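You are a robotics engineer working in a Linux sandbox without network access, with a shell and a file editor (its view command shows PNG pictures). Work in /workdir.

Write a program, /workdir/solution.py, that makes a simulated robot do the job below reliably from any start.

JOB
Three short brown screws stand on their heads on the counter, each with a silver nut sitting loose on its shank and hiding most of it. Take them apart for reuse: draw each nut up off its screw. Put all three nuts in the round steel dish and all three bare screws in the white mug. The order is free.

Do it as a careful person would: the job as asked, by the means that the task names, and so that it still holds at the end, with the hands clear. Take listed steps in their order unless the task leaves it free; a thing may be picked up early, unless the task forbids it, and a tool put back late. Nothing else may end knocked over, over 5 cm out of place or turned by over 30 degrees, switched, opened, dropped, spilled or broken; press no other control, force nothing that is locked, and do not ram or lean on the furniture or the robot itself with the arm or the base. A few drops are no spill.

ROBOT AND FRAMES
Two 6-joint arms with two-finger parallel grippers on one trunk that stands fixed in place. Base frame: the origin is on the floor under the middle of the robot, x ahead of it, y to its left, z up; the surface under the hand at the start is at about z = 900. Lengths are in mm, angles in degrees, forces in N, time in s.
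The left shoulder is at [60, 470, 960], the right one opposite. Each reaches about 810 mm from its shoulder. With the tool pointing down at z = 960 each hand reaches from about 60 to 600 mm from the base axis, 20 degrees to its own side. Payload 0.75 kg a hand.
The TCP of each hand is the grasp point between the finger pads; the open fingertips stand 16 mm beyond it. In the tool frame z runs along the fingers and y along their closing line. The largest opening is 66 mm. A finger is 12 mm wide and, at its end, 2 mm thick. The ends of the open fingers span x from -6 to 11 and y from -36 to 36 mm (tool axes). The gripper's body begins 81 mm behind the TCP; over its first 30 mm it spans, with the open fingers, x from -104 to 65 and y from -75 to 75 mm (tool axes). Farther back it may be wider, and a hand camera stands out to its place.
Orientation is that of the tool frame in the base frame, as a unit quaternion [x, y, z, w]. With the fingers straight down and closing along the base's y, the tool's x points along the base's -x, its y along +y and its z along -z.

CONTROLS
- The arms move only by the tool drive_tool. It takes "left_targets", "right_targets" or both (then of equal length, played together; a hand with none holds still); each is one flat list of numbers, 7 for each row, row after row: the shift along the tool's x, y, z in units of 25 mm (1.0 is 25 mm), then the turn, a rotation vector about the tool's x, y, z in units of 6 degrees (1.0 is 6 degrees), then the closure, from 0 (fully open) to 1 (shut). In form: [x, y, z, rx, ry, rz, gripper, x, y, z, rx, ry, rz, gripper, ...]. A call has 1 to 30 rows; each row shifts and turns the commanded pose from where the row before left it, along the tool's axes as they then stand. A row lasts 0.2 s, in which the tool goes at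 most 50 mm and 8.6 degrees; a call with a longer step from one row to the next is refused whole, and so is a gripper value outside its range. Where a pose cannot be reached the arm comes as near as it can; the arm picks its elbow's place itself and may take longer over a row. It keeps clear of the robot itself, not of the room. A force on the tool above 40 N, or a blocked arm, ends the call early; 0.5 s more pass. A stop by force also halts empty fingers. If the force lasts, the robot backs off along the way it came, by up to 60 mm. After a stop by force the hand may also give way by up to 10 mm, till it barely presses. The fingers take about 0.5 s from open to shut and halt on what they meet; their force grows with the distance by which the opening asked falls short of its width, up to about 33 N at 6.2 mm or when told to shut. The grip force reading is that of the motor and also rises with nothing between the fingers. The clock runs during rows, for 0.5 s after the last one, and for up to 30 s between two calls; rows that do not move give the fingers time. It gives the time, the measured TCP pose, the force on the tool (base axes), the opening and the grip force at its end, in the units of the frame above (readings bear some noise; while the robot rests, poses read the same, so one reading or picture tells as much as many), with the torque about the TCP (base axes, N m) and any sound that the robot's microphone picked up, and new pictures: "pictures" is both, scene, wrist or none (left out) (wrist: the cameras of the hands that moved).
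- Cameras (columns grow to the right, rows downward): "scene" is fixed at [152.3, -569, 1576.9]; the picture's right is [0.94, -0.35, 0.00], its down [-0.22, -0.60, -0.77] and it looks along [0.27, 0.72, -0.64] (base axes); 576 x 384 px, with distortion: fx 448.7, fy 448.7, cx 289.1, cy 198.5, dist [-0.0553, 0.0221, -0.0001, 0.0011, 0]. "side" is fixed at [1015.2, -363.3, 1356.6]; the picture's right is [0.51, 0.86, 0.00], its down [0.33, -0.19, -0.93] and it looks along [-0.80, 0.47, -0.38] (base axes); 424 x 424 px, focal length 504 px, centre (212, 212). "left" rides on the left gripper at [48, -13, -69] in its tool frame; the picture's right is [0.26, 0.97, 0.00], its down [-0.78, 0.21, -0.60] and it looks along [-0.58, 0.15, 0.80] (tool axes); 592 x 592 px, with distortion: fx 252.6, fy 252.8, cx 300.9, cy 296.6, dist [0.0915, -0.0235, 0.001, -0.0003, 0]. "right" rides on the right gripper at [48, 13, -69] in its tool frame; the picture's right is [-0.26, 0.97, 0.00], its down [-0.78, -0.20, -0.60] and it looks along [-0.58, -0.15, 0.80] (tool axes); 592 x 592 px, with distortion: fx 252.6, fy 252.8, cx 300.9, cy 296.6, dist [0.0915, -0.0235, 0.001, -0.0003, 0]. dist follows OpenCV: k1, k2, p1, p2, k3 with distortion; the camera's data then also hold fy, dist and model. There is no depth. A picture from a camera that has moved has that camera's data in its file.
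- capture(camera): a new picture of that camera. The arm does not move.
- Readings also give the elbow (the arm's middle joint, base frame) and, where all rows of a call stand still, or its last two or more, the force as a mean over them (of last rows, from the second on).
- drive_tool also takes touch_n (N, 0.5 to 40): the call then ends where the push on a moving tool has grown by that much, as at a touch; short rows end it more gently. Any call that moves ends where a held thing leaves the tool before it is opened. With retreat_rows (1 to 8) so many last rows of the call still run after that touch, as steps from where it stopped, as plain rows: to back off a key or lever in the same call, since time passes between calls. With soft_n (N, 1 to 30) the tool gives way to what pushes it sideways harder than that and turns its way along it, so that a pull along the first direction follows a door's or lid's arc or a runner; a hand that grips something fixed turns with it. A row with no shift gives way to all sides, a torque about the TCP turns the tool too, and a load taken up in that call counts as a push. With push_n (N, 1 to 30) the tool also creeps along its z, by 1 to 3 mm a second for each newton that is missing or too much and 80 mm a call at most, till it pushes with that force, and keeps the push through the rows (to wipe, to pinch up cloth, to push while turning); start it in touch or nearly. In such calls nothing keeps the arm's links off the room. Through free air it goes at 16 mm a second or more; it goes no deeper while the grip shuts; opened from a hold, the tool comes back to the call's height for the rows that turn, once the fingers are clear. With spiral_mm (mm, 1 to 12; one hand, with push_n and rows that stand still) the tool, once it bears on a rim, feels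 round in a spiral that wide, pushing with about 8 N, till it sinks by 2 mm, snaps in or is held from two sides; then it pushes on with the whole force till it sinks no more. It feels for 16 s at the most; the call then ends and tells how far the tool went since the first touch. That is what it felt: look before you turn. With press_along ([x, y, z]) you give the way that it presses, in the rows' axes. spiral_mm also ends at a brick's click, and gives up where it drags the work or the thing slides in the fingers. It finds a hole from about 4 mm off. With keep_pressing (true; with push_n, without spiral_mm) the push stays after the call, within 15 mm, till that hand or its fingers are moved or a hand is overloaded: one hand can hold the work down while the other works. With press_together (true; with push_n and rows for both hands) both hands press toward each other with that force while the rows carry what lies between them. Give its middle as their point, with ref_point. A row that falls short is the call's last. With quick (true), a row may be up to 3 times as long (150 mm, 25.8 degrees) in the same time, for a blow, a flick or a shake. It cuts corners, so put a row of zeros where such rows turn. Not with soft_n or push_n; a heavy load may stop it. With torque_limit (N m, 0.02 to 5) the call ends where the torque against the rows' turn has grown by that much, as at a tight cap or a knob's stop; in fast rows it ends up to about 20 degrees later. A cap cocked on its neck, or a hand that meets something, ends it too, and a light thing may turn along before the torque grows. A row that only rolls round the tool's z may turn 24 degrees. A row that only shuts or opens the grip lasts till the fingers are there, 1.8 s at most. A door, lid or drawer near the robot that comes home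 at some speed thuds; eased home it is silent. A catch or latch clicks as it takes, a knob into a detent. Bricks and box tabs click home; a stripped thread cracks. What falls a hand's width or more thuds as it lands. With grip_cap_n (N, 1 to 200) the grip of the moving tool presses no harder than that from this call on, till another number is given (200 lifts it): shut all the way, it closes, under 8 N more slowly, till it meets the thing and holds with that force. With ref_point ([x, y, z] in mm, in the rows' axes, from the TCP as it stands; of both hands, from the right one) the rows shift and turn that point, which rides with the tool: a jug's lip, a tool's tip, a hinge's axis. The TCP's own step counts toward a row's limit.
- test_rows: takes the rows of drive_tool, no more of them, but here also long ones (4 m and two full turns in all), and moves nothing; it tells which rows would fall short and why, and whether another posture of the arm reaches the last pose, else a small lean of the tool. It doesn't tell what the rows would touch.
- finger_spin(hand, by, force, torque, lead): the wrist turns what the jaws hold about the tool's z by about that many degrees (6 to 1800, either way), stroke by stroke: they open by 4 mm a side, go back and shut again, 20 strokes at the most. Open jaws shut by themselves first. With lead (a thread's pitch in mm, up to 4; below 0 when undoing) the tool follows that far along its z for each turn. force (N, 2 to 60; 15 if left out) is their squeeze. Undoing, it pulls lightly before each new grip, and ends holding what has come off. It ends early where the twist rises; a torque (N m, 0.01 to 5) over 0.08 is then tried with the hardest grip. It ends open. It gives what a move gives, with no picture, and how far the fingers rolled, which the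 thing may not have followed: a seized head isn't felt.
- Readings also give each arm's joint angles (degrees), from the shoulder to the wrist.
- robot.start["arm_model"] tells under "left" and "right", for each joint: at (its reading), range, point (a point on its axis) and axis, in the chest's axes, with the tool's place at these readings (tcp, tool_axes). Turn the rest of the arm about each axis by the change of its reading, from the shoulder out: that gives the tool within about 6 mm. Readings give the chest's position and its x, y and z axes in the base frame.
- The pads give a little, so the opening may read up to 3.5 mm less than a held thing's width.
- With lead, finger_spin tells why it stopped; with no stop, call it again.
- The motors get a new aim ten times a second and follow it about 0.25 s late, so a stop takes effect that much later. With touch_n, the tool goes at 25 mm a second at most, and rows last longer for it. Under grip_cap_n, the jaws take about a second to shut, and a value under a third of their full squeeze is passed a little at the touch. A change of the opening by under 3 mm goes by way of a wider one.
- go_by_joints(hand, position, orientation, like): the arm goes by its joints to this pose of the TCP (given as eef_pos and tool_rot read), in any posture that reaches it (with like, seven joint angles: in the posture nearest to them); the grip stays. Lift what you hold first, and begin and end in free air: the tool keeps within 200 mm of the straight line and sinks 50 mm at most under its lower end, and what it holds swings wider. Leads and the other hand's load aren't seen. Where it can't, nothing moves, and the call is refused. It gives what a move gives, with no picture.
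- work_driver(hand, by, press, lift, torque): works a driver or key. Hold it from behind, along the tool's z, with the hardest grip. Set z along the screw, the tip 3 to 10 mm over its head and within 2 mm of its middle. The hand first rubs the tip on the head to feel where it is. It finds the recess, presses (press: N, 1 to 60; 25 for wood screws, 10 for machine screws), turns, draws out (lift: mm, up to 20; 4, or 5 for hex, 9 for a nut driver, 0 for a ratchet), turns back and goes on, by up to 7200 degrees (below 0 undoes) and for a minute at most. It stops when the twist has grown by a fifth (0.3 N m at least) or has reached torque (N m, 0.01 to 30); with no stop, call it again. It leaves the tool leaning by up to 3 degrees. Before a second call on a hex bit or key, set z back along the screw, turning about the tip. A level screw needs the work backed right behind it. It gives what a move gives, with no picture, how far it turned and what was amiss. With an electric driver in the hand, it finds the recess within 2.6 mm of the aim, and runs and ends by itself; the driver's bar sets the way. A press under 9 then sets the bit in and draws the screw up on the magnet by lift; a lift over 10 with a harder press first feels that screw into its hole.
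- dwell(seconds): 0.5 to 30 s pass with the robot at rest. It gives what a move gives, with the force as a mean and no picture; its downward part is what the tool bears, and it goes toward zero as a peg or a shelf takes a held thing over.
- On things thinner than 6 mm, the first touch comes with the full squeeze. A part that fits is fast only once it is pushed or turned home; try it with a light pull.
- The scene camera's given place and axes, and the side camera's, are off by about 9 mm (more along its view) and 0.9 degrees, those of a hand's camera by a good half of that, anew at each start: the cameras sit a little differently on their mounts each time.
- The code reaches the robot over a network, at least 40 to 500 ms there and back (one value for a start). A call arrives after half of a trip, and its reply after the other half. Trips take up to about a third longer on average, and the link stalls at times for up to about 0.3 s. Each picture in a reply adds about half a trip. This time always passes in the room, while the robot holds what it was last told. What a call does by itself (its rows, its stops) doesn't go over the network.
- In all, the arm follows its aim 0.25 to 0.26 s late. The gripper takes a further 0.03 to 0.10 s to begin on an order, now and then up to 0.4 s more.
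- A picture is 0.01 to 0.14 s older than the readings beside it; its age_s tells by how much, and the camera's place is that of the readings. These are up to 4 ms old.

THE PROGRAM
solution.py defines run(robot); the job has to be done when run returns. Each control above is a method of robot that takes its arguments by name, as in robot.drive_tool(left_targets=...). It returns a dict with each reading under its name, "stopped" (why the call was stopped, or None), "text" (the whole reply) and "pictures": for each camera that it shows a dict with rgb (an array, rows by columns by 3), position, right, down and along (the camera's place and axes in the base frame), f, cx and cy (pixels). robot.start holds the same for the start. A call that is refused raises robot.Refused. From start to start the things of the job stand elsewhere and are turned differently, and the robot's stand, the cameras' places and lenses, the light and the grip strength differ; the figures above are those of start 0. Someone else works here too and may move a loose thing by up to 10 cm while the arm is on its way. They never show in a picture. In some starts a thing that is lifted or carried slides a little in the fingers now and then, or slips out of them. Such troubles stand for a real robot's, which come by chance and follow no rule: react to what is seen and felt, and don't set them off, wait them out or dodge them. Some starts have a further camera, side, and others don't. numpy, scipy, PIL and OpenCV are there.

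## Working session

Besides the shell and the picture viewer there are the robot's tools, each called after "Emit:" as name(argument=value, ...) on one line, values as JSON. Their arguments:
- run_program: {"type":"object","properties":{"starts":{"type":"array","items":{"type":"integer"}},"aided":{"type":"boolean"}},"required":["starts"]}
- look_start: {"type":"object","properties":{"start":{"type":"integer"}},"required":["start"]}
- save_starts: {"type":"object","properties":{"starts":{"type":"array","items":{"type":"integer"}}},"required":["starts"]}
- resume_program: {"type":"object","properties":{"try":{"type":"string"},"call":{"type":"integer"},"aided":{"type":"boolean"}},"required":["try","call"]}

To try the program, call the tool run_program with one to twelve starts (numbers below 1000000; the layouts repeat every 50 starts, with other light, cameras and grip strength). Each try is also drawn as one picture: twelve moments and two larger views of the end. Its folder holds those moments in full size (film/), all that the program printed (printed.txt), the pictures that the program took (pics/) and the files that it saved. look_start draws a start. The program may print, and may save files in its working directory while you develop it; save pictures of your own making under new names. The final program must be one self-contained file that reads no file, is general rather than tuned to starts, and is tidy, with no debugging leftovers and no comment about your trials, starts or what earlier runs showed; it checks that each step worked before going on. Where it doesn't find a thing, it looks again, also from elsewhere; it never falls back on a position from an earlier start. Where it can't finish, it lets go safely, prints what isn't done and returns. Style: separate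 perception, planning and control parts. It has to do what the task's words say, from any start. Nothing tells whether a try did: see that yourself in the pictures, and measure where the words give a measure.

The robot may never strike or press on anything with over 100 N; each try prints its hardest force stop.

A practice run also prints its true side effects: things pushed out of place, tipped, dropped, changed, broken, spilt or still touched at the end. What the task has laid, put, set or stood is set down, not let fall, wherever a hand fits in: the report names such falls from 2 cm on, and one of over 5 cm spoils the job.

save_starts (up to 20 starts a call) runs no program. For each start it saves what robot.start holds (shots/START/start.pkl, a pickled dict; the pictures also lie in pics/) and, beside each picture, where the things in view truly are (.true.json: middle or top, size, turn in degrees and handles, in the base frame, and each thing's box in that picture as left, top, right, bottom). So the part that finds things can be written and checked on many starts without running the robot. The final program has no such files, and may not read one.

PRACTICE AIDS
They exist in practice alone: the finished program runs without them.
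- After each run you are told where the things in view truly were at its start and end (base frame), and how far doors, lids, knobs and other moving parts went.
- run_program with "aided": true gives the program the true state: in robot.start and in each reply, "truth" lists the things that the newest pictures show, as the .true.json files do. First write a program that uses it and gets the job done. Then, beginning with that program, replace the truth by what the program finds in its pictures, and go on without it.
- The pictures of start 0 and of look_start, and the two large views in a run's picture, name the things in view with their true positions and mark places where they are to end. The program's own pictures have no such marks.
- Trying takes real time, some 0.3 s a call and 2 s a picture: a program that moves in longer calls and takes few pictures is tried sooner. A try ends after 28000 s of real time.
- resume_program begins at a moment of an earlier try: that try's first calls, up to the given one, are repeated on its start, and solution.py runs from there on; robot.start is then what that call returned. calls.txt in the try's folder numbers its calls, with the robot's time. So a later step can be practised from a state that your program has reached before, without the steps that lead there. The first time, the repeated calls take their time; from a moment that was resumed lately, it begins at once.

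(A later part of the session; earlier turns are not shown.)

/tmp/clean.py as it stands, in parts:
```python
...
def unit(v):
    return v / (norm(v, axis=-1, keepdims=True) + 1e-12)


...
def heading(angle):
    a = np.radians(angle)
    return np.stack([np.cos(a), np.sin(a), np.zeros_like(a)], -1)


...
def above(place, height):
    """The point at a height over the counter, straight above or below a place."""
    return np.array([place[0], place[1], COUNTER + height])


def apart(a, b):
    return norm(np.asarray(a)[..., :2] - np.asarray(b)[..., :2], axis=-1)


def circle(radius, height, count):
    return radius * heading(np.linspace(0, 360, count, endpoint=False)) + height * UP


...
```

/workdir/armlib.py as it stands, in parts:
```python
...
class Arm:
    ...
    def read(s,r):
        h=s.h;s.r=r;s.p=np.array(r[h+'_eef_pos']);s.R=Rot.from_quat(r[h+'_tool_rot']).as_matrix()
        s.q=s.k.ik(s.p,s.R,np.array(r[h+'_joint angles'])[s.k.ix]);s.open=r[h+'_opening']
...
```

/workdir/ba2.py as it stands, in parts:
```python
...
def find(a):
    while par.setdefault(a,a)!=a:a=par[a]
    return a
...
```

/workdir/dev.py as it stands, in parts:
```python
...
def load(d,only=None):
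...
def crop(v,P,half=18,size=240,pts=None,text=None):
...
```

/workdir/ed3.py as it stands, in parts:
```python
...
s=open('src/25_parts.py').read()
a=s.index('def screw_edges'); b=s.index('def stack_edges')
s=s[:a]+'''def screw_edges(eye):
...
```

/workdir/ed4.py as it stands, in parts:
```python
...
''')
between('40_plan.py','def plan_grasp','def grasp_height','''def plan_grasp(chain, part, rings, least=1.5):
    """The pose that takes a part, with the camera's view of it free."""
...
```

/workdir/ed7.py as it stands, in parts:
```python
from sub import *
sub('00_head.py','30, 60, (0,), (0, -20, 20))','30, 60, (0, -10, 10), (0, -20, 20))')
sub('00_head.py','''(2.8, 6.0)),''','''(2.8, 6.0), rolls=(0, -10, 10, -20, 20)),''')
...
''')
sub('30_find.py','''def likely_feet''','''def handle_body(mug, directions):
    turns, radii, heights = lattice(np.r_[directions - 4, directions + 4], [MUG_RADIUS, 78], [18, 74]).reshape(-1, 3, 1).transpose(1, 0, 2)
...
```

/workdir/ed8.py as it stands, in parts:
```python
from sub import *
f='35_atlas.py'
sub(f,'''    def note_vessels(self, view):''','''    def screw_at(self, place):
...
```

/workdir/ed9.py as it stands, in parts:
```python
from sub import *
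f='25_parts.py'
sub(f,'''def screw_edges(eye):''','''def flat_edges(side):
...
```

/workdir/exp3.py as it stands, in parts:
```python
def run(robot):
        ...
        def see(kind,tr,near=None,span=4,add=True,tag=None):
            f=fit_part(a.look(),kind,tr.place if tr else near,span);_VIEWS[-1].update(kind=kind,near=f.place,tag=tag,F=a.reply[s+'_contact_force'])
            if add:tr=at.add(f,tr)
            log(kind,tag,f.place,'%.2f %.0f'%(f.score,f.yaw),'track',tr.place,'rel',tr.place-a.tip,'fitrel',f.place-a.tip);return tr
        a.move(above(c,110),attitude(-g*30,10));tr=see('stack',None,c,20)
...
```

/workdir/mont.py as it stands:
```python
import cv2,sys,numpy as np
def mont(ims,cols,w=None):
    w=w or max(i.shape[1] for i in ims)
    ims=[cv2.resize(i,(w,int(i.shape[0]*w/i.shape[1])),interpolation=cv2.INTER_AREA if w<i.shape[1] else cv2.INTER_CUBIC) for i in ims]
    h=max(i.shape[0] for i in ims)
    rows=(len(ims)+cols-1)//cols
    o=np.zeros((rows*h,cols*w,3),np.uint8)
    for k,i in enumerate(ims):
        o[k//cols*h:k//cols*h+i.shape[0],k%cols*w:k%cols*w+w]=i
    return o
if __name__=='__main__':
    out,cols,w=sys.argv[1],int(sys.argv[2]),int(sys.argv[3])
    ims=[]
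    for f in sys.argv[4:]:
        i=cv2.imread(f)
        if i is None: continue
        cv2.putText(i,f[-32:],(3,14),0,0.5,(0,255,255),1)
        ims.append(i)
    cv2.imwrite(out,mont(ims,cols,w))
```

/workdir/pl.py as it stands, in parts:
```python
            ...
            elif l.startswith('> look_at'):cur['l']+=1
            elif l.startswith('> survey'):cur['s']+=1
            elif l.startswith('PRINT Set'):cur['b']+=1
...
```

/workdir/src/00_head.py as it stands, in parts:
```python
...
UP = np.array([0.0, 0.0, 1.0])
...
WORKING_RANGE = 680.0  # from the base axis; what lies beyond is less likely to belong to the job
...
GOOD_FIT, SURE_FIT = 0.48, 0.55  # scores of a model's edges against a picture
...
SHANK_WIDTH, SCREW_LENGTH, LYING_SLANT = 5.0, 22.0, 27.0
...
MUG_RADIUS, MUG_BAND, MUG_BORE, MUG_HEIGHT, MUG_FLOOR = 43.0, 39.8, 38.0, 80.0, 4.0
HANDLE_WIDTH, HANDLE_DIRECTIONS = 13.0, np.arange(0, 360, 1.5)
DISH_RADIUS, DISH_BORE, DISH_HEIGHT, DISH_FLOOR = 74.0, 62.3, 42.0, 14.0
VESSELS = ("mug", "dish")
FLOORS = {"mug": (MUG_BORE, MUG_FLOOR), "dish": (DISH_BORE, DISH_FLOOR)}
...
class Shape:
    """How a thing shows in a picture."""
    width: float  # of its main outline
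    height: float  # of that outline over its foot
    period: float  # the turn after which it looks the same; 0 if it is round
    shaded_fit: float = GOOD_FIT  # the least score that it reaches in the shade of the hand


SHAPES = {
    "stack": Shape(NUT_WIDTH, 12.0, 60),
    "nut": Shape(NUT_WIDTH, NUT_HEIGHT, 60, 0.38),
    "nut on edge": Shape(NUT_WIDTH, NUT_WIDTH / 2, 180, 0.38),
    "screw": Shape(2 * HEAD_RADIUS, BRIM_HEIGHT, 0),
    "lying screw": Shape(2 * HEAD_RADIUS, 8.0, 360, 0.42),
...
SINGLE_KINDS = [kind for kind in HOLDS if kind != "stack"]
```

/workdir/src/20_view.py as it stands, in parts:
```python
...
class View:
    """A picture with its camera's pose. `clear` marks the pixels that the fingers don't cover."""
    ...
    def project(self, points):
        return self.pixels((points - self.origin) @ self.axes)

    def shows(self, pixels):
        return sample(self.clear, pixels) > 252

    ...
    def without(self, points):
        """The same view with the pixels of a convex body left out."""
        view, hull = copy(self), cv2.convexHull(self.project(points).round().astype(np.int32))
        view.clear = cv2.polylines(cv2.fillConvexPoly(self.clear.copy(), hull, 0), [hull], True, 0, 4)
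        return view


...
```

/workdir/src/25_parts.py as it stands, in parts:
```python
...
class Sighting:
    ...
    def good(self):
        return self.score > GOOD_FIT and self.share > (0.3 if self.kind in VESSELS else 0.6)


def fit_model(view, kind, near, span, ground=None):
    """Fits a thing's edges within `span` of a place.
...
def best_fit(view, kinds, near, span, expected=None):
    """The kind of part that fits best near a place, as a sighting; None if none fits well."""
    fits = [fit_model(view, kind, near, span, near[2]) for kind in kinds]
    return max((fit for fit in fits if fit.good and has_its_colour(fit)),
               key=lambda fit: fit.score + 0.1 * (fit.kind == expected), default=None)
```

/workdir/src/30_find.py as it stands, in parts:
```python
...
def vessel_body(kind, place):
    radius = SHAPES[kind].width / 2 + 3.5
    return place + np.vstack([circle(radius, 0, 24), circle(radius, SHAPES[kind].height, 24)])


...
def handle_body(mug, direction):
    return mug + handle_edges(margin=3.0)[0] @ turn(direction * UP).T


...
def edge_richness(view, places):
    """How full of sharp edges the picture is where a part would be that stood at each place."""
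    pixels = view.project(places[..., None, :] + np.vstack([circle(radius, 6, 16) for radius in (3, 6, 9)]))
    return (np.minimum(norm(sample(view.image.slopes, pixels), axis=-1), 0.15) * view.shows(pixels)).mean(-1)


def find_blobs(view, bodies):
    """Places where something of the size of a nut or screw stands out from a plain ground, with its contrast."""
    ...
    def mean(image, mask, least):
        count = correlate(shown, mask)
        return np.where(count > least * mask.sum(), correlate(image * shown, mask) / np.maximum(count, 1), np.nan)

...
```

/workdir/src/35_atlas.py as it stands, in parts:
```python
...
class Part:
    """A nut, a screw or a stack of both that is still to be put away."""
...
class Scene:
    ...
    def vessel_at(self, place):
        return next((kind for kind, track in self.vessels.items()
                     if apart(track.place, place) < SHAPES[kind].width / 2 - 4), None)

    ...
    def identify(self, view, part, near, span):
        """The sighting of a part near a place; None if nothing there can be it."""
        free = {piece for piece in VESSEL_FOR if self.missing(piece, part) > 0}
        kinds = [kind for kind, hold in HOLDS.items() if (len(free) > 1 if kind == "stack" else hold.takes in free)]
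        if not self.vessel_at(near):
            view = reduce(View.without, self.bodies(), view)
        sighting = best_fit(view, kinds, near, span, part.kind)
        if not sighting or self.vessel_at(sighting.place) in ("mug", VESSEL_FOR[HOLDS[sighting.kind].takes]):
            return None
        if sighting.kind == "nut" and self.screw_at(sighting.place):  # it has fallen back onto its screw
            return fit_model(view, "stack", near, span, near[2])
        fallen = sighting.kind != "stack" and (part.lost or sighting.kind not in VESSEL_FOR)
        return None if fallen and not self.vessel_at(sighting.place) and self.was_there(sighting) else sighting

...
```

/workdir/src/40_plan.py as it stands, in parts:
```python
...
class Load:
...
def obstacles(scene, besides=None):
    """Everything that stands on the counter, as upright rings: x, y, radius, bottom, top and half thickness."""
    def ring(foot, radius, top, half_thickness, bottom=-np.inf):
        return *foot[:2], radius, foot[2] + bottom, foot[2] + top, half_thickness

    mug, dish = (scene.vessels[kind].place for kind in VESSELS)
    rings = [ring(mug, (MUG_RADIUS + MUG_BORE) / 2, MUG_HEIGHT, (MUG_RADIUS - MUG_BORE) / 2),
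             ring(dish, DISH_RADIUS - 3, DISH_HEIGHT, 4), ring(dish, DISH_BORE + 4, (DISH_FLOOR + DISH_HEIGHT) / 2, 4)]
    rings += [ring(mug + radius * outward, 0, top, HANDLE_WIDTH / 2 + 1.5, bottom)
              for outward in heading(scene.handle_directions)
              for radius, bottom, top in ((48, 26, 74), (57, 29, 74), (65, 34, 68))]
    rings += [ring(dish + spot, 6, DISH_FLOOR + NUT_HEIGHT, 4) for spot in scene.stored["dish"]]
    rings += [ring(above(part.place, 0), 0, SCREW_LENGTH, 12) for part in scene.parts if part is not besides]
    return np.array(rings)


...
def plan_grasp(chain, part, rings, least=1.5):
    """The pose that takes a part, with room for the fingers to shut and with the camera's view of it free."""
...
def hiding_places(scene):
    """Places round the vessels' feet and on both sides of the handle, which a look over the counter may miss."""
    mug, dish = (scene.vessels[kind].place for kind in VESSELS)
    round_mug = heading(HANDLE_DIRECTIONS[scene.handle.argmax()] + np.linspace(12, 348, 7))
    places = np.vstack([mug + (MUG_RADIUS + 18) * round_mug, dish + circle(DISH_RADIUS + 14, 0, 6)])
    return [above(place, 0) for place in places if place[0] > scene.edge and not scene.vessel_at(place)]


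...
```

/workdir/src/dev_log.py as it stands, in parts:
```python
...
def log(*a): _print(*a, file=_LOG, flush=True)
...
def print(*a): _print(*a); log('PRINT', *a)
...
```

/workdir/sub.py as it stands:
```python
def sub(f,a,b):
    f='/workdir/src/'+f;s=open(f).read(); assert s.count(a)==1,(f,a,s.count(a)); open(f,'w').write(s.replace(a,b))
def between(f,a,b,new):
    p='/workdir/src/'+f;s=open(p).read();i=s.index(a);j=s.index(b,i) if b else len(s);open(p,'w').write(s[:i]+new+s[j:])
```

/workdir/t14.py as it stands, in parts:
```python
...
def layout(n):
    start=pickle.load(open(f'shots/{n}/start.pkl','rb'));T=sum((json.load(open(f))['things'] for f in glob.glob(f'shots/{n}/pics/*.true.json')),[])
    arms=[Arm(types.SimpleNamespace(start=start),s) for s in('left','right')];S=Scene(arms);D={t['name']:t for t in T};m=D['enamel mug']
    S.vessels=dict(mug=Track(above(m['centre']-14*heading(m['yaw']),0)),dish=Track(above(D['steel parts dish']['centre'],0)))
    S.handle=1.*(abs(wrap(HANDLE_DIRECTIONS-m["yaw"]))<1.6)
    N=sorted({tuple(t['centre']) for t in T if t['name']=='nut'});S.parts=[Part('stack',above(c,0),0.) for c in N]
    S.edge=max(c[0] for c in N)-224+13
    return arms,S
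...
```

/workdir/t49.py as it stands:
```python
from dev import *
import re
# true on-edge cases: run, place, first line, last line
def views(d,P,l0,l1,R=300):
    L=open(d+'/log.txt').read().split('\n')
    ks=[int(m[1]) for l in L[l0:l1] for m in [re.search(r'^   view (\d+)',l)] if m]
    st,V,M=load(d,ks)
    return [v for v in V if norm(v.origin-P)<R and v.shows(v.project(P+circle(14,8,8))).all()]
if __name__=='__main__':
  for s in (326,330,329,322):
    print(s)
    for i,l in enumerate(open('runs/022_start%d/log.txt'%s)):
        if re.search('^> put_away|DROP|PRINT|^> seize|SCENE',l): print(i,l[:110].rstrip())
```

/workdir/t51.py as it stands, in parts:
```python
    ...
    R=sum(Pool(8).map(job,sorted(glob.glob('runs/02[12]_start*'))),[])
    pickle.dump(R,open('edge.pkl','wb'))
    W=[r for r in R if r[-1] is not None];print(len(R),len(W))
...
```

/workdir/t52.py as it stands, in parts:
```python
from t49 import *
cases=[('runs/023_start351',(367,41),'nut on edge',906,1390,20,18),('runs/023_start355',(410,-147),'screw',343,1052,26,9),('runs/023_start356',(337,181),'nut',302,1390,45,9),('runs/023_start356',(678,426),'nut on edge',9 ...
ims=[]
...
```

View /workdir/v/edge3.png

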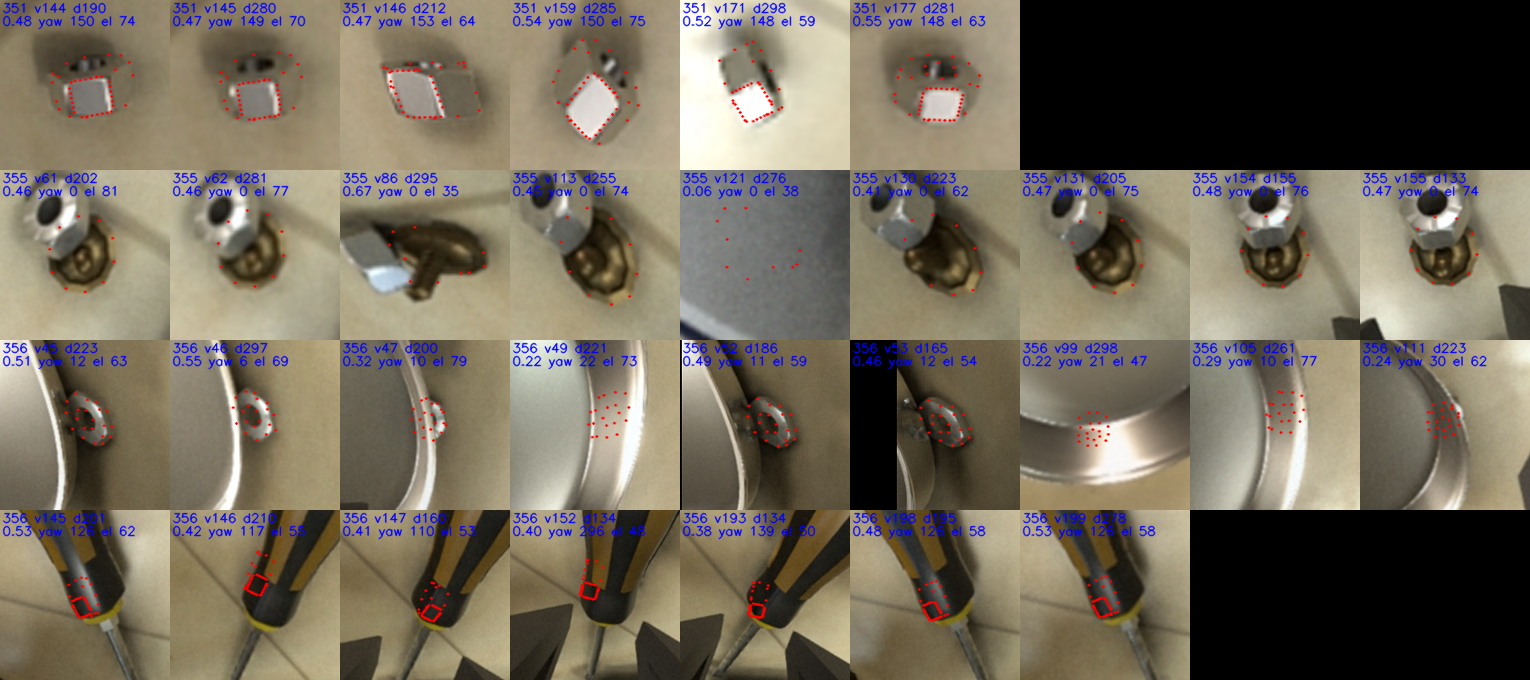

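```bash
cd /workdir && cat > t53.py <<'EOF'
import glob,re,numpy as np,collections
np.set_printoptions(suppress=True,precision=2,linewidth=200)
rx=re.compile(r'fit (\d+) ([a-z ]+) near \[([^\]]*)\] -> \[([^\]]*)\] score ([\d.]+) share ([\d.]+) yaw (-?\d+) \[([^\]]*)\]')
A=lambda s:np.array(s.split(),float)
T=collections.defaultdict(list);low=[]
for d in sorted(glob.glob('runs/01[789]_*')+glob.glob('runs/02[0-3]_*')):
    groups={};ctx=''
    for l in open(d+'/log.txt'):
        if l.startswith('> '): ctx=' '.join(l.split()[1:4:2]) if 'look_into' in l else l.split()[1]
        m=rx.search(l)
        if m: groups.setdefault((int(m[1]),m[3],ctx),{})[m[2]]=(A(m[4]),float(m[5]),float(m[6]),A(m[8]))
    for (n,near,ctx),g in groups.items():
        if len(g)<2: continue
        ok={k:x for k,x in g.items() if x[2]>.6 and (x[3][1]>-.08 if 'screw' not in k else x[3][0]<-.25 and x[3][1]<-.12)}
        if not ok: continue
        k=max(ok,key=lambda k:ok[k][1]);p,s,sh,t=ok[k]
        far=np.hypot(*p[:2])>720
        if s>.48 and 'screw' not in k: T[('far' if far else ctx,k if 'edge' in k else 'nut')].append(t[0])
        if '023' in d and k=='nut on edge' and .38<s<=.48: low.append((d[-3:],n,ctx[-4:],*np.round(p[:2]),s,t[0]))
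for k,v in sorted(T.items()): print(k,len(v),np.percentile(v,[0,1,5,25,50,75,95,100]))
print([l for l in map(lambda l:' '.join(map(str,l)),low) if 'k_at' in l]); print(collections.Counter(l[2] for l in low))
EOF
python3 t53.py; cat t36.py | head -60; cat exp9.py
```

```text
('far', 'nut on edge') 18 [-1.06 -1.   -0.78 -0.63 -0.57 -0.41 -0.22  0.41]
('inspect', 'nut') 47 [-0.25 -0.25 -0.19 -0.14 -0.09 -0.01  0.08  0.12]
('inspect', 'nut on edge') 1 [-0.25 -0.25 -0.25 -0.25 -0.25 -0.25 -0.25 -0.25]
('look_at', 'nut') 502 [-0.6  -0.57 -0.53 -0.24 -0.13 -0.04  0.06  0.28]
('look_at', 'nut on edge') 22 [-0.61 -0.57 -0.42 -0.34  0.04  0.11  0.18  0.2 ]
('look_into dish', 'nut') 239 [-0.27 -0.25 -0.06  0.08  0.15  0.23  0.33  0.47]
('look_into dish', 'nut on edge') 18 [-0.76 -0.75 -0.73 -0.06  0.27  0.3   0.32  0.35]
('look_into mug', 'nut on edge') 1 [0.09 0.09 0.09 0.09 0.09 0.09 0.09 0.09]
['350 22 k_at 351.0 -199.0 0.45 -0.46', '351 30 k_at 370.0 38.0 0.47 -0.07', '351 30 k_at 371.0 38.0 0.47 -0.07', '351 31 k_at 370.0 37.0 0.48 -0.1', '351 31 k_at 370.0 37.0 0.48 -0.11', '351 144 k_at 368.0 42.0 0.48 -0.08', '351 144 k_at 368.0 42.0 0.48 -0.08', '351 145 k_at 368.0 42.0 0.47 -0.11', '351 145 k_at 368.0 42.0 0.47 -0.11', '351 146 k_at 368.0 41.0 0.47 0.04', '351 162 k_at 369.0 41.0 0.48 -0.08', '351 162 k_at 369.0 41.0 0.48 -0.08', '351 163 k_at 367.0 42.0 0.45 -0.14', '351 163 k_at 368.0 40.0 0.45 -0.13', '351 211 k_at 369.0 40.0 0.47 -0.11', '351 211 k_at 369.0 40.0 0.47 -0.11', '351 212 k_at 369.0 40.0 0.46 -0.15', '351 212 k_at 369.0 40.0 0.46 -0.15', '356 198 k_at 682.0 426.0 0.48 -0.57', '361 89 k_at 366.0 75.0 0.48 -0.22']
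Counter({'k_at': 20, ' mug': 4, 'dish': 2})
from t14 import *
from multiprocessing import Pool
def gap(S,p,r,skip=None):
    m,d=(S.vessels[k].place for k in VESSELS);g=[p[0]-r-S.edge+10]
    if skip!='mug':g+=[apart(p,m)-43-r]+[apart(p,m+60*heading(S.h))-12-r]*(r>20)
    if skip!='dish':g+=[apart(p,d)-74-r]
    return min(g+[apart(p,q.place)-10-r for q in S.parts if q is not skip])
def one(i):
    rng=np.random.default_rng(i);arms,S=layout(i%20);C=L,R=[a.chain for a in arms]
    S.h=bearing(heading(S.handle_directions).mean(0));out=[]
    rel={'screw':plan_relay(L,R,usual_load('screw'),S),'nut':plan_relay(R,L,usual_load('nut'),S)}
    base=list(S.parts);V=dict(S.vessels)
    for ev in ['screw']*6+['nut']*3+['rscrew']*4+['rnut']*2+['mug']*5+['dish']*5:
        S.parts=[replace(p,yaw=0.) for p in base];S.vessels=dict(V)
        for _ in range(200):
            dv=heading(rng.uniform(0,360))*rng.uniform(50,100)
            if ev in VESSELS:
                P=V[ev].place+dv
                if gap(S,P,SHAPES[ev].width/2,ev)>6 and (ev=='dish' or gap(S,P+60*heading(S.h),12,ev)>6):
                    S.vessels[ev]=Track(P);T=S.parts;break
            else:
                p=S.parts[rng.integers(3)];P=(above(rel[ev[1:]].tip,0) if ev[0]=='r' else p.place)+dv
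                if gap(S,P,10,p)>6: p.place=P;p.kind=ev.lstrip('r');p.yaw=rng.uniform(0,60);T=[p];break
        bad=[p for p in T if not any(plan_grasp(c,p,obstacles(S,p),*eval(sys.argv[1])) for c in (C if p.place[1]>0 else C[::-1]))]
        out.append((ev,bool(bad),bad and '%d %s %s mug %s h %.0f dish %s gap %.0f reach %.0f'%(i%20,ev,bad[0].place[:2].round(),S.vessels['mug'].place[:2].round(),S.h,S.vessels['dish'].place[:2].round(),gap(S,bad[0].place,10,bad[0]),min(apart(c.shoulder,bad[0].place) for c in C))))
    return out
A=sum(Pool(2).map(one,range(60)),[])
for a in A:
    if a[1]:print(a[2])
print(len(A),np.mean([a[1] for a in A]))
_deliver = Job.deliver
def run(robot):
    rng = np.random.default_rng(int(abs(robot.start['pictures']['left']['f']) * 1000)); planted = []
    def gap(S, p):
        m, d = (S.vessels[k].place for k in VESSELS); o = heading(HANDLE_DIRECTIONS[S.handle.argmax()])
        return apart(p, m) - 53, apart(p, d) - 84, min(apart(p, m + r * o) for r in (50, 57, 64)) + 6, min([p[0] - S.edge - 10] + [apart(p, q.place) - 20 for q in S.parts])
    def deliver(self, arm):
        S, load = self.scene, arm.load; piece = HOLDS[load.kind].takes
        if load.kind == piece and planted.count(piece) <= len(S.stored[load.vessel]):
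            rings = obstacles(S); want = rng.choice([0, 0, 1, 2, 2]); tries = 0
            for _ in range(100000):
                p = above(rng.uniform([250, -300], [680, 300]), 0); g = gap(S, p)
                if not (min(g) > 6 and g[want] < (26 if want == 2 else 16)): continue
                poses = [Pose(p + (load.overhang(rot) + 1.5) * UP, rot, cost) for rot, cost in attitudes(arm.chain, p, range(-90, 91, 15), range(-24, 46, 6), (0, -10, 10, -20, 20))]
                pose = best_pose(arm.chain, poses, np.vstack([hand_outline(load.release_opening + 6), *finger_outline(load.width), load.outline]), rings, 4.5, 8)
                tries += 1
                if tries % 6 == 0: want = rng.choice([0, 1, 2])
                if pose: break
            planted.append(piece); log('PLANT', piece, p, np.round(g), _short(pose))
            self.travel(arm, pose.overhead)
            if self.vessels_in_place(arm):
                self.set_down(arm, pose)
                for _ in range(1000):
                    q = p + heading(rng.uniform(0, 360)) * rng.uniform(50, 100)
                    if min(gap(S, q)) > 25: break
                part = S.parts[-1]; part.place = q; part.relayed = False; part.setbacks = 1
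                return
        return _deliver(self, arm)
    Job.deliver = deliver
    job = Job(robot)
    job.work()
    job.park_both(); job.report()
```

```bash
cd /workdir && cat > t54.py <<'EOF'
from dev import *
import re
A=lambda s:np.array(s.split(),float)
rng=np.random.default_rng(0);F=[];B=[];W=[]
for d in sorted(glob.glob('runs/018_start256')+glob.glob('runs/018_start264')+glob.glob('runs/019_start306')+glob.glob('runs/020_start310')+glob.glob('runs/02[23]_*')):
    L=open(d+'/log.txt').read();a=L.index('> survey');b=L.index('SCENE')
    st,V,M=load(d,[int(x) for x in re.findall(r'   view (\d+)',L[a:b])])
    ves={k:A(re.findall(r'S\(%s [^)]*\).*-> T\(\[([^\]]*)\]'%k,L[:b])[-1]) for k in VESSELS}
    line=L[b:].split('\n')[0];stacks=[A(x) for x in re.findall(r'stack \[([^\]]*)\]',line)]
    m=re.search(r'\) ([\d.]+) \[([^\]]*)\]',line);edge=float(m[1]);h=A(m[2])[0]
    V=[reduce(View.without,[vessel_body(k,p) for k,p in ves.items()]+[handle_body(ves['mug'],h)],v) for v in V]
    false=[p for p in map(A,re.findall(r'identify.*-> S\([a-z ]+ \[([^\]]*)\]',L)) if norm(p[:2])>720]
    bare=[p for p in (above(rng.uniform([edge+8,-350],[650,350]),0) for _ in range(150)) if norm(p[:2])<660 and min(apart(p,s) for s in stacks)>30 and all(apart(p,ves[k])>SHAPES[k].width/2+8 for k in ves)]
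    def nearest(p): return min([v for v in V if v.shows(v.project(p+6*UP))],key=lambda v:norm(v.origin-p),default=None)
    for out,ps in ((F,false),(B,bare)):
        q=[(nearest(p),p) for p in ps]
        for v,p in sorted(q,key=lambda x:x[0].n if x[0] else -1):
            r=edge_richness(v,p) if v else -1;out.append(r)
            if out is B and r>.045: W.append(crop(v,p+6*UP,35,110,None,'%s %.3f\n%d %d'%(d[-3:],r,p[0]-edge,p[1])))
print(np.sort(F)*100);print(len(B),100*np.percentile(B,[0,1,50,90,97,99,100]),len(W))
cv2.imwrite('v/bare.png',mont(W[:56],14))
R=pickle.load(open('edge.pkl','rb'))
rx=re.compile(r'fit (\d+) nut near \[([^\]]*)\] -> \[([^\]]*)\] score ([\d.]+)')
for d,n,ctx,p,yaw,s,s0,bk,bs,im in R:
    if .40<s<=.48 and s>bs and 'mug' not in ctx:
        P=[A(m[3]) for m in rx.finditer(open(d+'/log.txt').read()) if int(m[1])==n and float(m[4])>.55]
        g=min([apart(p,q) for q in P],default=99)
        if g>12: print(d[-3:],n,ctx[-4:],p[:2].round(),'%.2f %.0f'%(s,g),end=' | ')
EOF
python3 t54.py
```

```text
[ 1.78  1.78  1.81  1.81  1.83  1.87  1.9   1.92  2.44  2.77  3.06  3.23  3.8   4.09  5.31  5.62  5.66  5.99  6.15  6.59  6.67  6.73  7.39  8.59  9.99 12.24]
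3295 [-100.      0.2     0.68    1.49    2.5     4.42    9.9 ] 33
321 54 k_at [505. 249.] 0.43 99 | 321 55 k_at [501. 255.] 0.45 99 | 323 49 k_at [ 539. -263.] 0.43 99 | 324 54 k_at [449. 260.] 0.43 99 | 324 55 k_at [452. 257.] 0.43 99 | 324 180 k_at [685. 300.] 0.41 99 | 325 58 k_at [ 491. -208.] 0.43 99 | 325 58 k_at [ 491. -208.] 0.43 99 | 325 59 k_at [ 485. -206.] 0.46 99 | 325 59 k_at [ 485. -206.] 0.46 99 | 325 60 k_at [ 481. -206.] 0.43 99 | 325 164 k_at [728. 385.] 0.43 99 | 325 170 k_at [728. 385.] 0.45 99 | 325 171 k_at [725. 385.] 0.45 99 | 325 199 k_at [704. 375.] 0.48 99 | 325 201 k_at [698. 243.] 0.46 99 | 325 202 k_at [705. 370.] 0.44 99 | 325 206 k_at [727. 385.] 0.43 99 | 325 207 k_at [728. 385.] 0.46 99 | 325 225 k_at [681. 355.] 0.41 99 | 326 48 k_at [449. 210.] 0.45 99 | 326 50 k_at [448. 210.] 0.46 99 | 329 62 k_at [ 364. -203.] 0.42 99 | 329 63 k_at [ 364. -204.] 0.43 99 | 329 63 k_at [ 364. -204.] 0.43 99 | 329 130 k_at [708. 374.] 0.46 99 | 330 47 k_at [448. 213.] 0.45 99 | 330 48 k_at [447. 208.] 0.44 99 | 331 67 k_at [446. 210.] 0.46 99 | 331 67 k_at [446. 210.] 0.46 99 | 
```

View /workdir/v/bare.png

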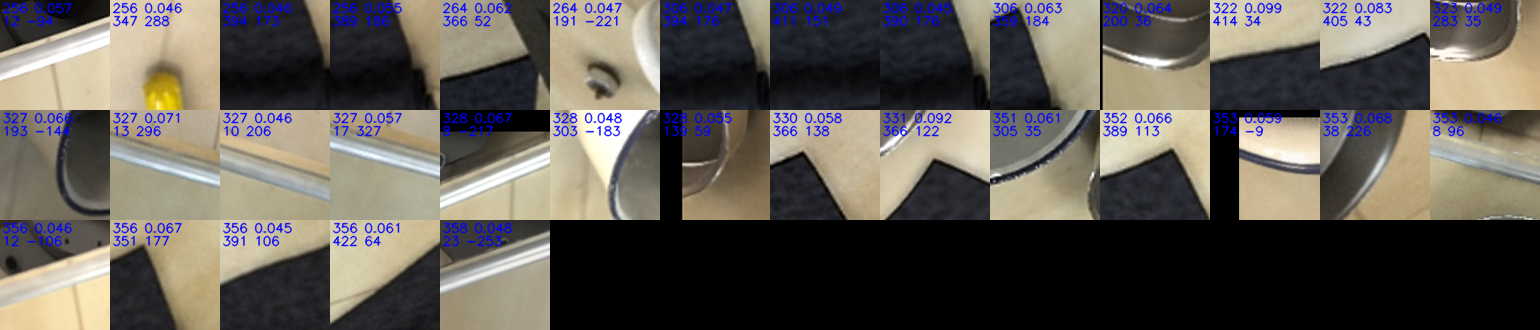

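```bash
cd /workdir && cat > ed10.py <<'EOF'
from sub import *
sub('00_head.py','''    shaded_fit: float = GOOD_FIT  # the least score that it reaches in the shade of the hand
''','''    shaded_fit: float = GOOD_FIT  # the least score that it reaches in the shade of the hand
    good_fit: float = GOOD_FIT  # and in the open
''')
sub('00_head.py','180, 0.38),','180, 0.34, 0.43),')
sub('25_parts.py','self.score > GOOD_FIT and','self.score > SHAPES[self.kind].good_fit and')
sub('35_atlas.py','''            return None
        if sighting.kind == "nut" and''','''            return None
        if norm(sighting.place[:2]) > WORKING_RANGE and sighting.score < SURE_FIT:
            return None
        if sighting.kind == "nut" and''')
sub('40_plan.py','''    rings += [ring(above(part.place, 0), 0, SCREW_LENGTH, 12) for part in scene.parts if part is not besides]
''','''    for part in scene.parts:
        if part is not besides:
            room = apart(part.place, besides.place) - 9 if besides else np.inf  # a touching one may be nudged
            rings.append(ring(above(part.place, 0), 0, SCREW_LENGTH, np.clip(room, SHANK_WIDTH / 2, 12)))
''')
EOF
python3 ed10.py; cat t14.py | head -30; cat > t55.py <<'EOF'
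from t14 import *
import dev
def obst(S,p):
    r=obstacles(S,p);z=S.vessels['dish'].place[2]
    r[1,3]=z+30;r[2,3]=z+16
    return np.vstack([r,[*r[1,:2],56,-np.inf,z+14,4]])
for mode in (0,1):
  for R0 in (69,74,80):
    out=[]
    for i in range(40):
        rng=np.random.default_rng(i);arms,S=layout(i%20);C=[a.chain for a in arms]
        while 1:
            P=above(S.vessels['dish'].place+R0*heading(rng.uniform(0,360)),0)
            if P[0]>S.edge+5:break
        p=Part('nut',P,rng.uniform(0,60))
        g=[plan_grasp(c,p,(obst if mode else obstacles)(S,p)) for c in C];out.append(any(g))
    print(mode,R0,np.mean(out))
EOF
time python3 t55.py
```

```text
from dev import *
import time,types,json
def layout(n):
    start=pickle.load(open(f'shots/{n}/start.pkl','rb'));T=sum((json.load(open(f))['things'] for f in glob.glob(f'shots/{n}/pics/*.true.json')),[])
    arms=[Arm(types.SimpleNamespace(start=start),s) for s in('left','right')];S=Scene(arms);D={t['name']:t for t in T};m=D['enamel mug']
    S.vessels=dict(mug=Track(above(m['centre']-14*heading(m['yaw']),0)),dish=Track(above(D['steel parts dish']['centre'],0)))
    S.handle=1.*(abs(wrap(HANDLE_DIRECTIONS-m["yaw"]))<1.6)
    N=sorted({tuple(t['centre']) for t in T if t['name']=='nut'});S.parts=[Part('stack',above(c,0),0.) for c in N]
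    S.edge=max(c[0] for c in N)-224+13
    return arms,S
def sh(p): return '   --   ' if p is None else '%2.0f/%3.0f'%(np.degrees(np.arccos(-p.rot[2,2]*.999999)),p.cost)
if __name__=='__main__':
  for n in range(20):
    try:arms,S=layout(n)
    except KeyError as e:print(n,e);continue
    L,R=[a.chain for a in arms];t0=time.time()
    g=[sh(plan_grasp(L if p.place[1]>0 else R,p,obstacles(S,p))) for p in S.parts];t1=time.time()
    nut,scr=usual_load('nut'),usual_load('screw')
    m=[plan_storing(c,scr,S) for c in(L,R)];t2=time.time();d=[plan_storing(c,nut,S) for c in(L,R)];t3=time.time()
    r=[plan_relay(L,R,scr,S),plan_relay(R,L,nut,S)]
    print('%2d'%n,'mug',S.vessels['mug'].place[:2].round(),'dish',S.vessels['dish'].place[:2],'G',*g,'| mug',*map(sh,m),m[1] and 'fall %.0f'%(m[1].tip[2]-scr.overhang(m[1].rot)-904),'| dish',*map(sh,d),'| relay',*[sh(x)+str(x and x.tip[:2].round()) for x in r],'t %.1f %.1f %.1f %.1f'%(t1-t0,t2-t1,t3-t2,time.time()-t3))
0 69 0.0
0 74 0.0
0 80 0.0
1 69 0.0
1 74 0.575
1 80 0.65
real	2m26.565s
user	2m15.366s
sys	0m0.464s
```

```bash
cd /workdir && cat > t56.py <<'EOF'
from t49 import *
A=lambda s:np.array(s.split(),float)
d='runs/023_start356';L=open(d+'/log.txt').read()
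st,V,M=load(d,[45,46,52,53]+list(range(0,16)));ims=[]
for v in V:
    i=L.index('   view %d '%max(v.n,15));j=L.find('   move',i)
    D=A(re.findall(r'S\(dish [^)]*\).*-> T\(\[([^\]]*)\]',L[:j])[-1])
    f=fit_model(v,'dish',D,8)
    el=np.degrees(np.arcsin(unit(v.origin-D)[2]))
    if v.n<40 and (el>50 or f.score<.5 or f.share<.6): continue
    if f.good: D=f.place
    body=D+np.vstack([circle(60,0,24),circle(77.5,41,24)]);P=np.array([337,181,900.])
    if v.n>40:
        g=best_fit(v.without(body),SINGLE_KINDS,P,10)
        print(v.n,[(p[:2],round(c,2)) for p,c in find_blobs(v,[body]) if apart(p,D)<110],g and (g.kind,g.place,g.score,g.share))
    ims.append(crop(v,D+20*UP,110,380,D+np.vstack([circle(60,0,60),circle(74,41,60)]),'v%d el %.0f'%(v.n,el)))
cv2.imwrite('v/dishfoot.png',mont(ims[-8:],4))
EOF
python3 t56.py
```

```text
45 [] ('nut', array([334.74, 181.67, 898.22]), np.float64(0.5522290614860285), np.float64(0.8571428571428571))
46 [(array([336., 182.]), np.float32(0.16))] ('nut', array([333.02, 180.56, 898.16]), np.float64(0.5993821081825963), np.float64(0.6984126984126984))
52 [] ('nut', array([336.68, 182.47, 899.28]), np.float64(0.5802884817562258), np.float64(0.7142857142857143))
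53 [] ('nut', array([336.83, 182.16, 897.7 ]), np.float64(0.5275250888666777), np.float64(0.7142857142857143))
```

View /workdir/v/dishfoot.png

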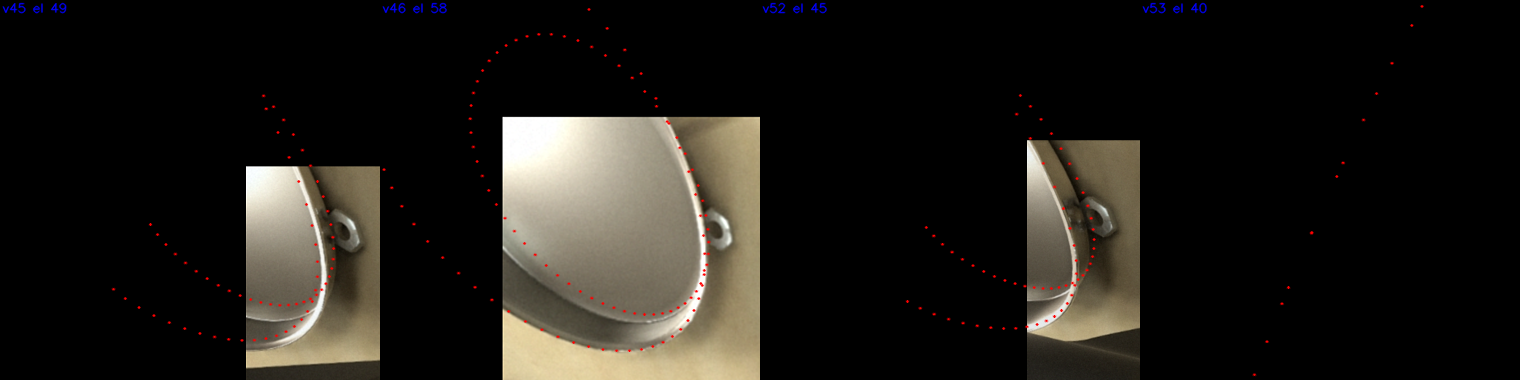

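```bash
cd /workdir && cat > ed11.py <<'EOF'
from sub import *
sub('00_head.py','DISH_RADIUS, DISH_BORE, DISH_HEIGHT, DISH_FLOOR = 74.0, 62.3, 42.0, 14.0','DISH_RADIUS, DISH_BORE, DISH_FOOT, DISH_HEIGHT, DISH_FLOOR = 74.0, 62.3, 60.0, 42.0, 14.0')
sub('30_find.py','''    return place + np.vstack([circle(radius, 0, 24), circle(radius, SHAPES[kind].height, 24)])''',
'''    foot = circle(DISH_FOOT if kind == "dish" else radius, 0, 24)
    return place + np.vstack([foot, circle(radius, SHAPES[kind].height, 24)])''')
sub('35_atlas.py','''        return next((kind for kind, track in self.vessels.items()
                     if apart(track.place, place) < SHAPES[kind].width / 2 - 4), None)''',
'''        return next((kind for kind, track in self.vessels.items() if apart(track.place, place) < FLOORS[kind][0]), None)''')
sub('40_plan.py','''             ring(dish, DISH_RADIUS - 3, DISH_HEIGHT, 4), ring(dish, DISH_BORE + 4, (DISH_FLOOR + DISH_HEIGHT) / 2, 4)]''',
'''             ring(dish, DISH_RADIUS - 3, DISH_HEIGHT, 4, waist), ring(dish, DISH_BORE + 4, waist, 4, DISH_FLOOR),
             ring(dish, DISH_FOOT - 6, DISH_FLOOR / 2, 3)]''')
sub('40_plan.py','''    rings = [ring(mug, (MUG_RADIUS''','''    waist = (DISH_FLOOR + DISH_HEIGHT) / 2
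    rings = [ring(mug, (MUG_RADIUS''')
sub('40_plan.py','circle(DISH_RADIUS + 14, 0, 6)','circle(DISH_RADIUS + 4, 0, 8)')
EOF
python3 ed11.py; sed -i 's/for mode in (0,1)/for mode in (0,)/; s/range(40)/range(20)/' t55.py; time python3 t55.py
python3 - <<'EOF'
s=open('/workdir/exp9.py').read()
s=s.replace("if load.kind == piece and planted.count(piece) <= len(S.stored[load.vessel]):","if load.kind == piece == 'nut' and len(planted) <= min(len(S.stored['dish']), 1):")
s=s.replace("if not (min(g) > 6 and g[want] < (26 if want == 2 else 16)): continue","if not (min(g[0], g[2], g[3]) > 16 and -13 < g[1] < -8 + tries / 5): continue")
s=s.replace("range(-24, 46, 6), (0, -10, 10, -20, 20)","range(-24, 61, 6), (0,)").replace("rings, 4.5, 8)","rings, 3, 8)")
s=s.replace("part.setbacks = 1","part.lost = True; S.losses += 1")
open('/workdir/exp11.py','w').write(s)
EOF
sh mk.sh exp11.py
```

```text
0 69 0.0
0 74 0.4
0 80 0.6
real	0m46.245s
user	0m35.616s
sys	0m0.206s
```

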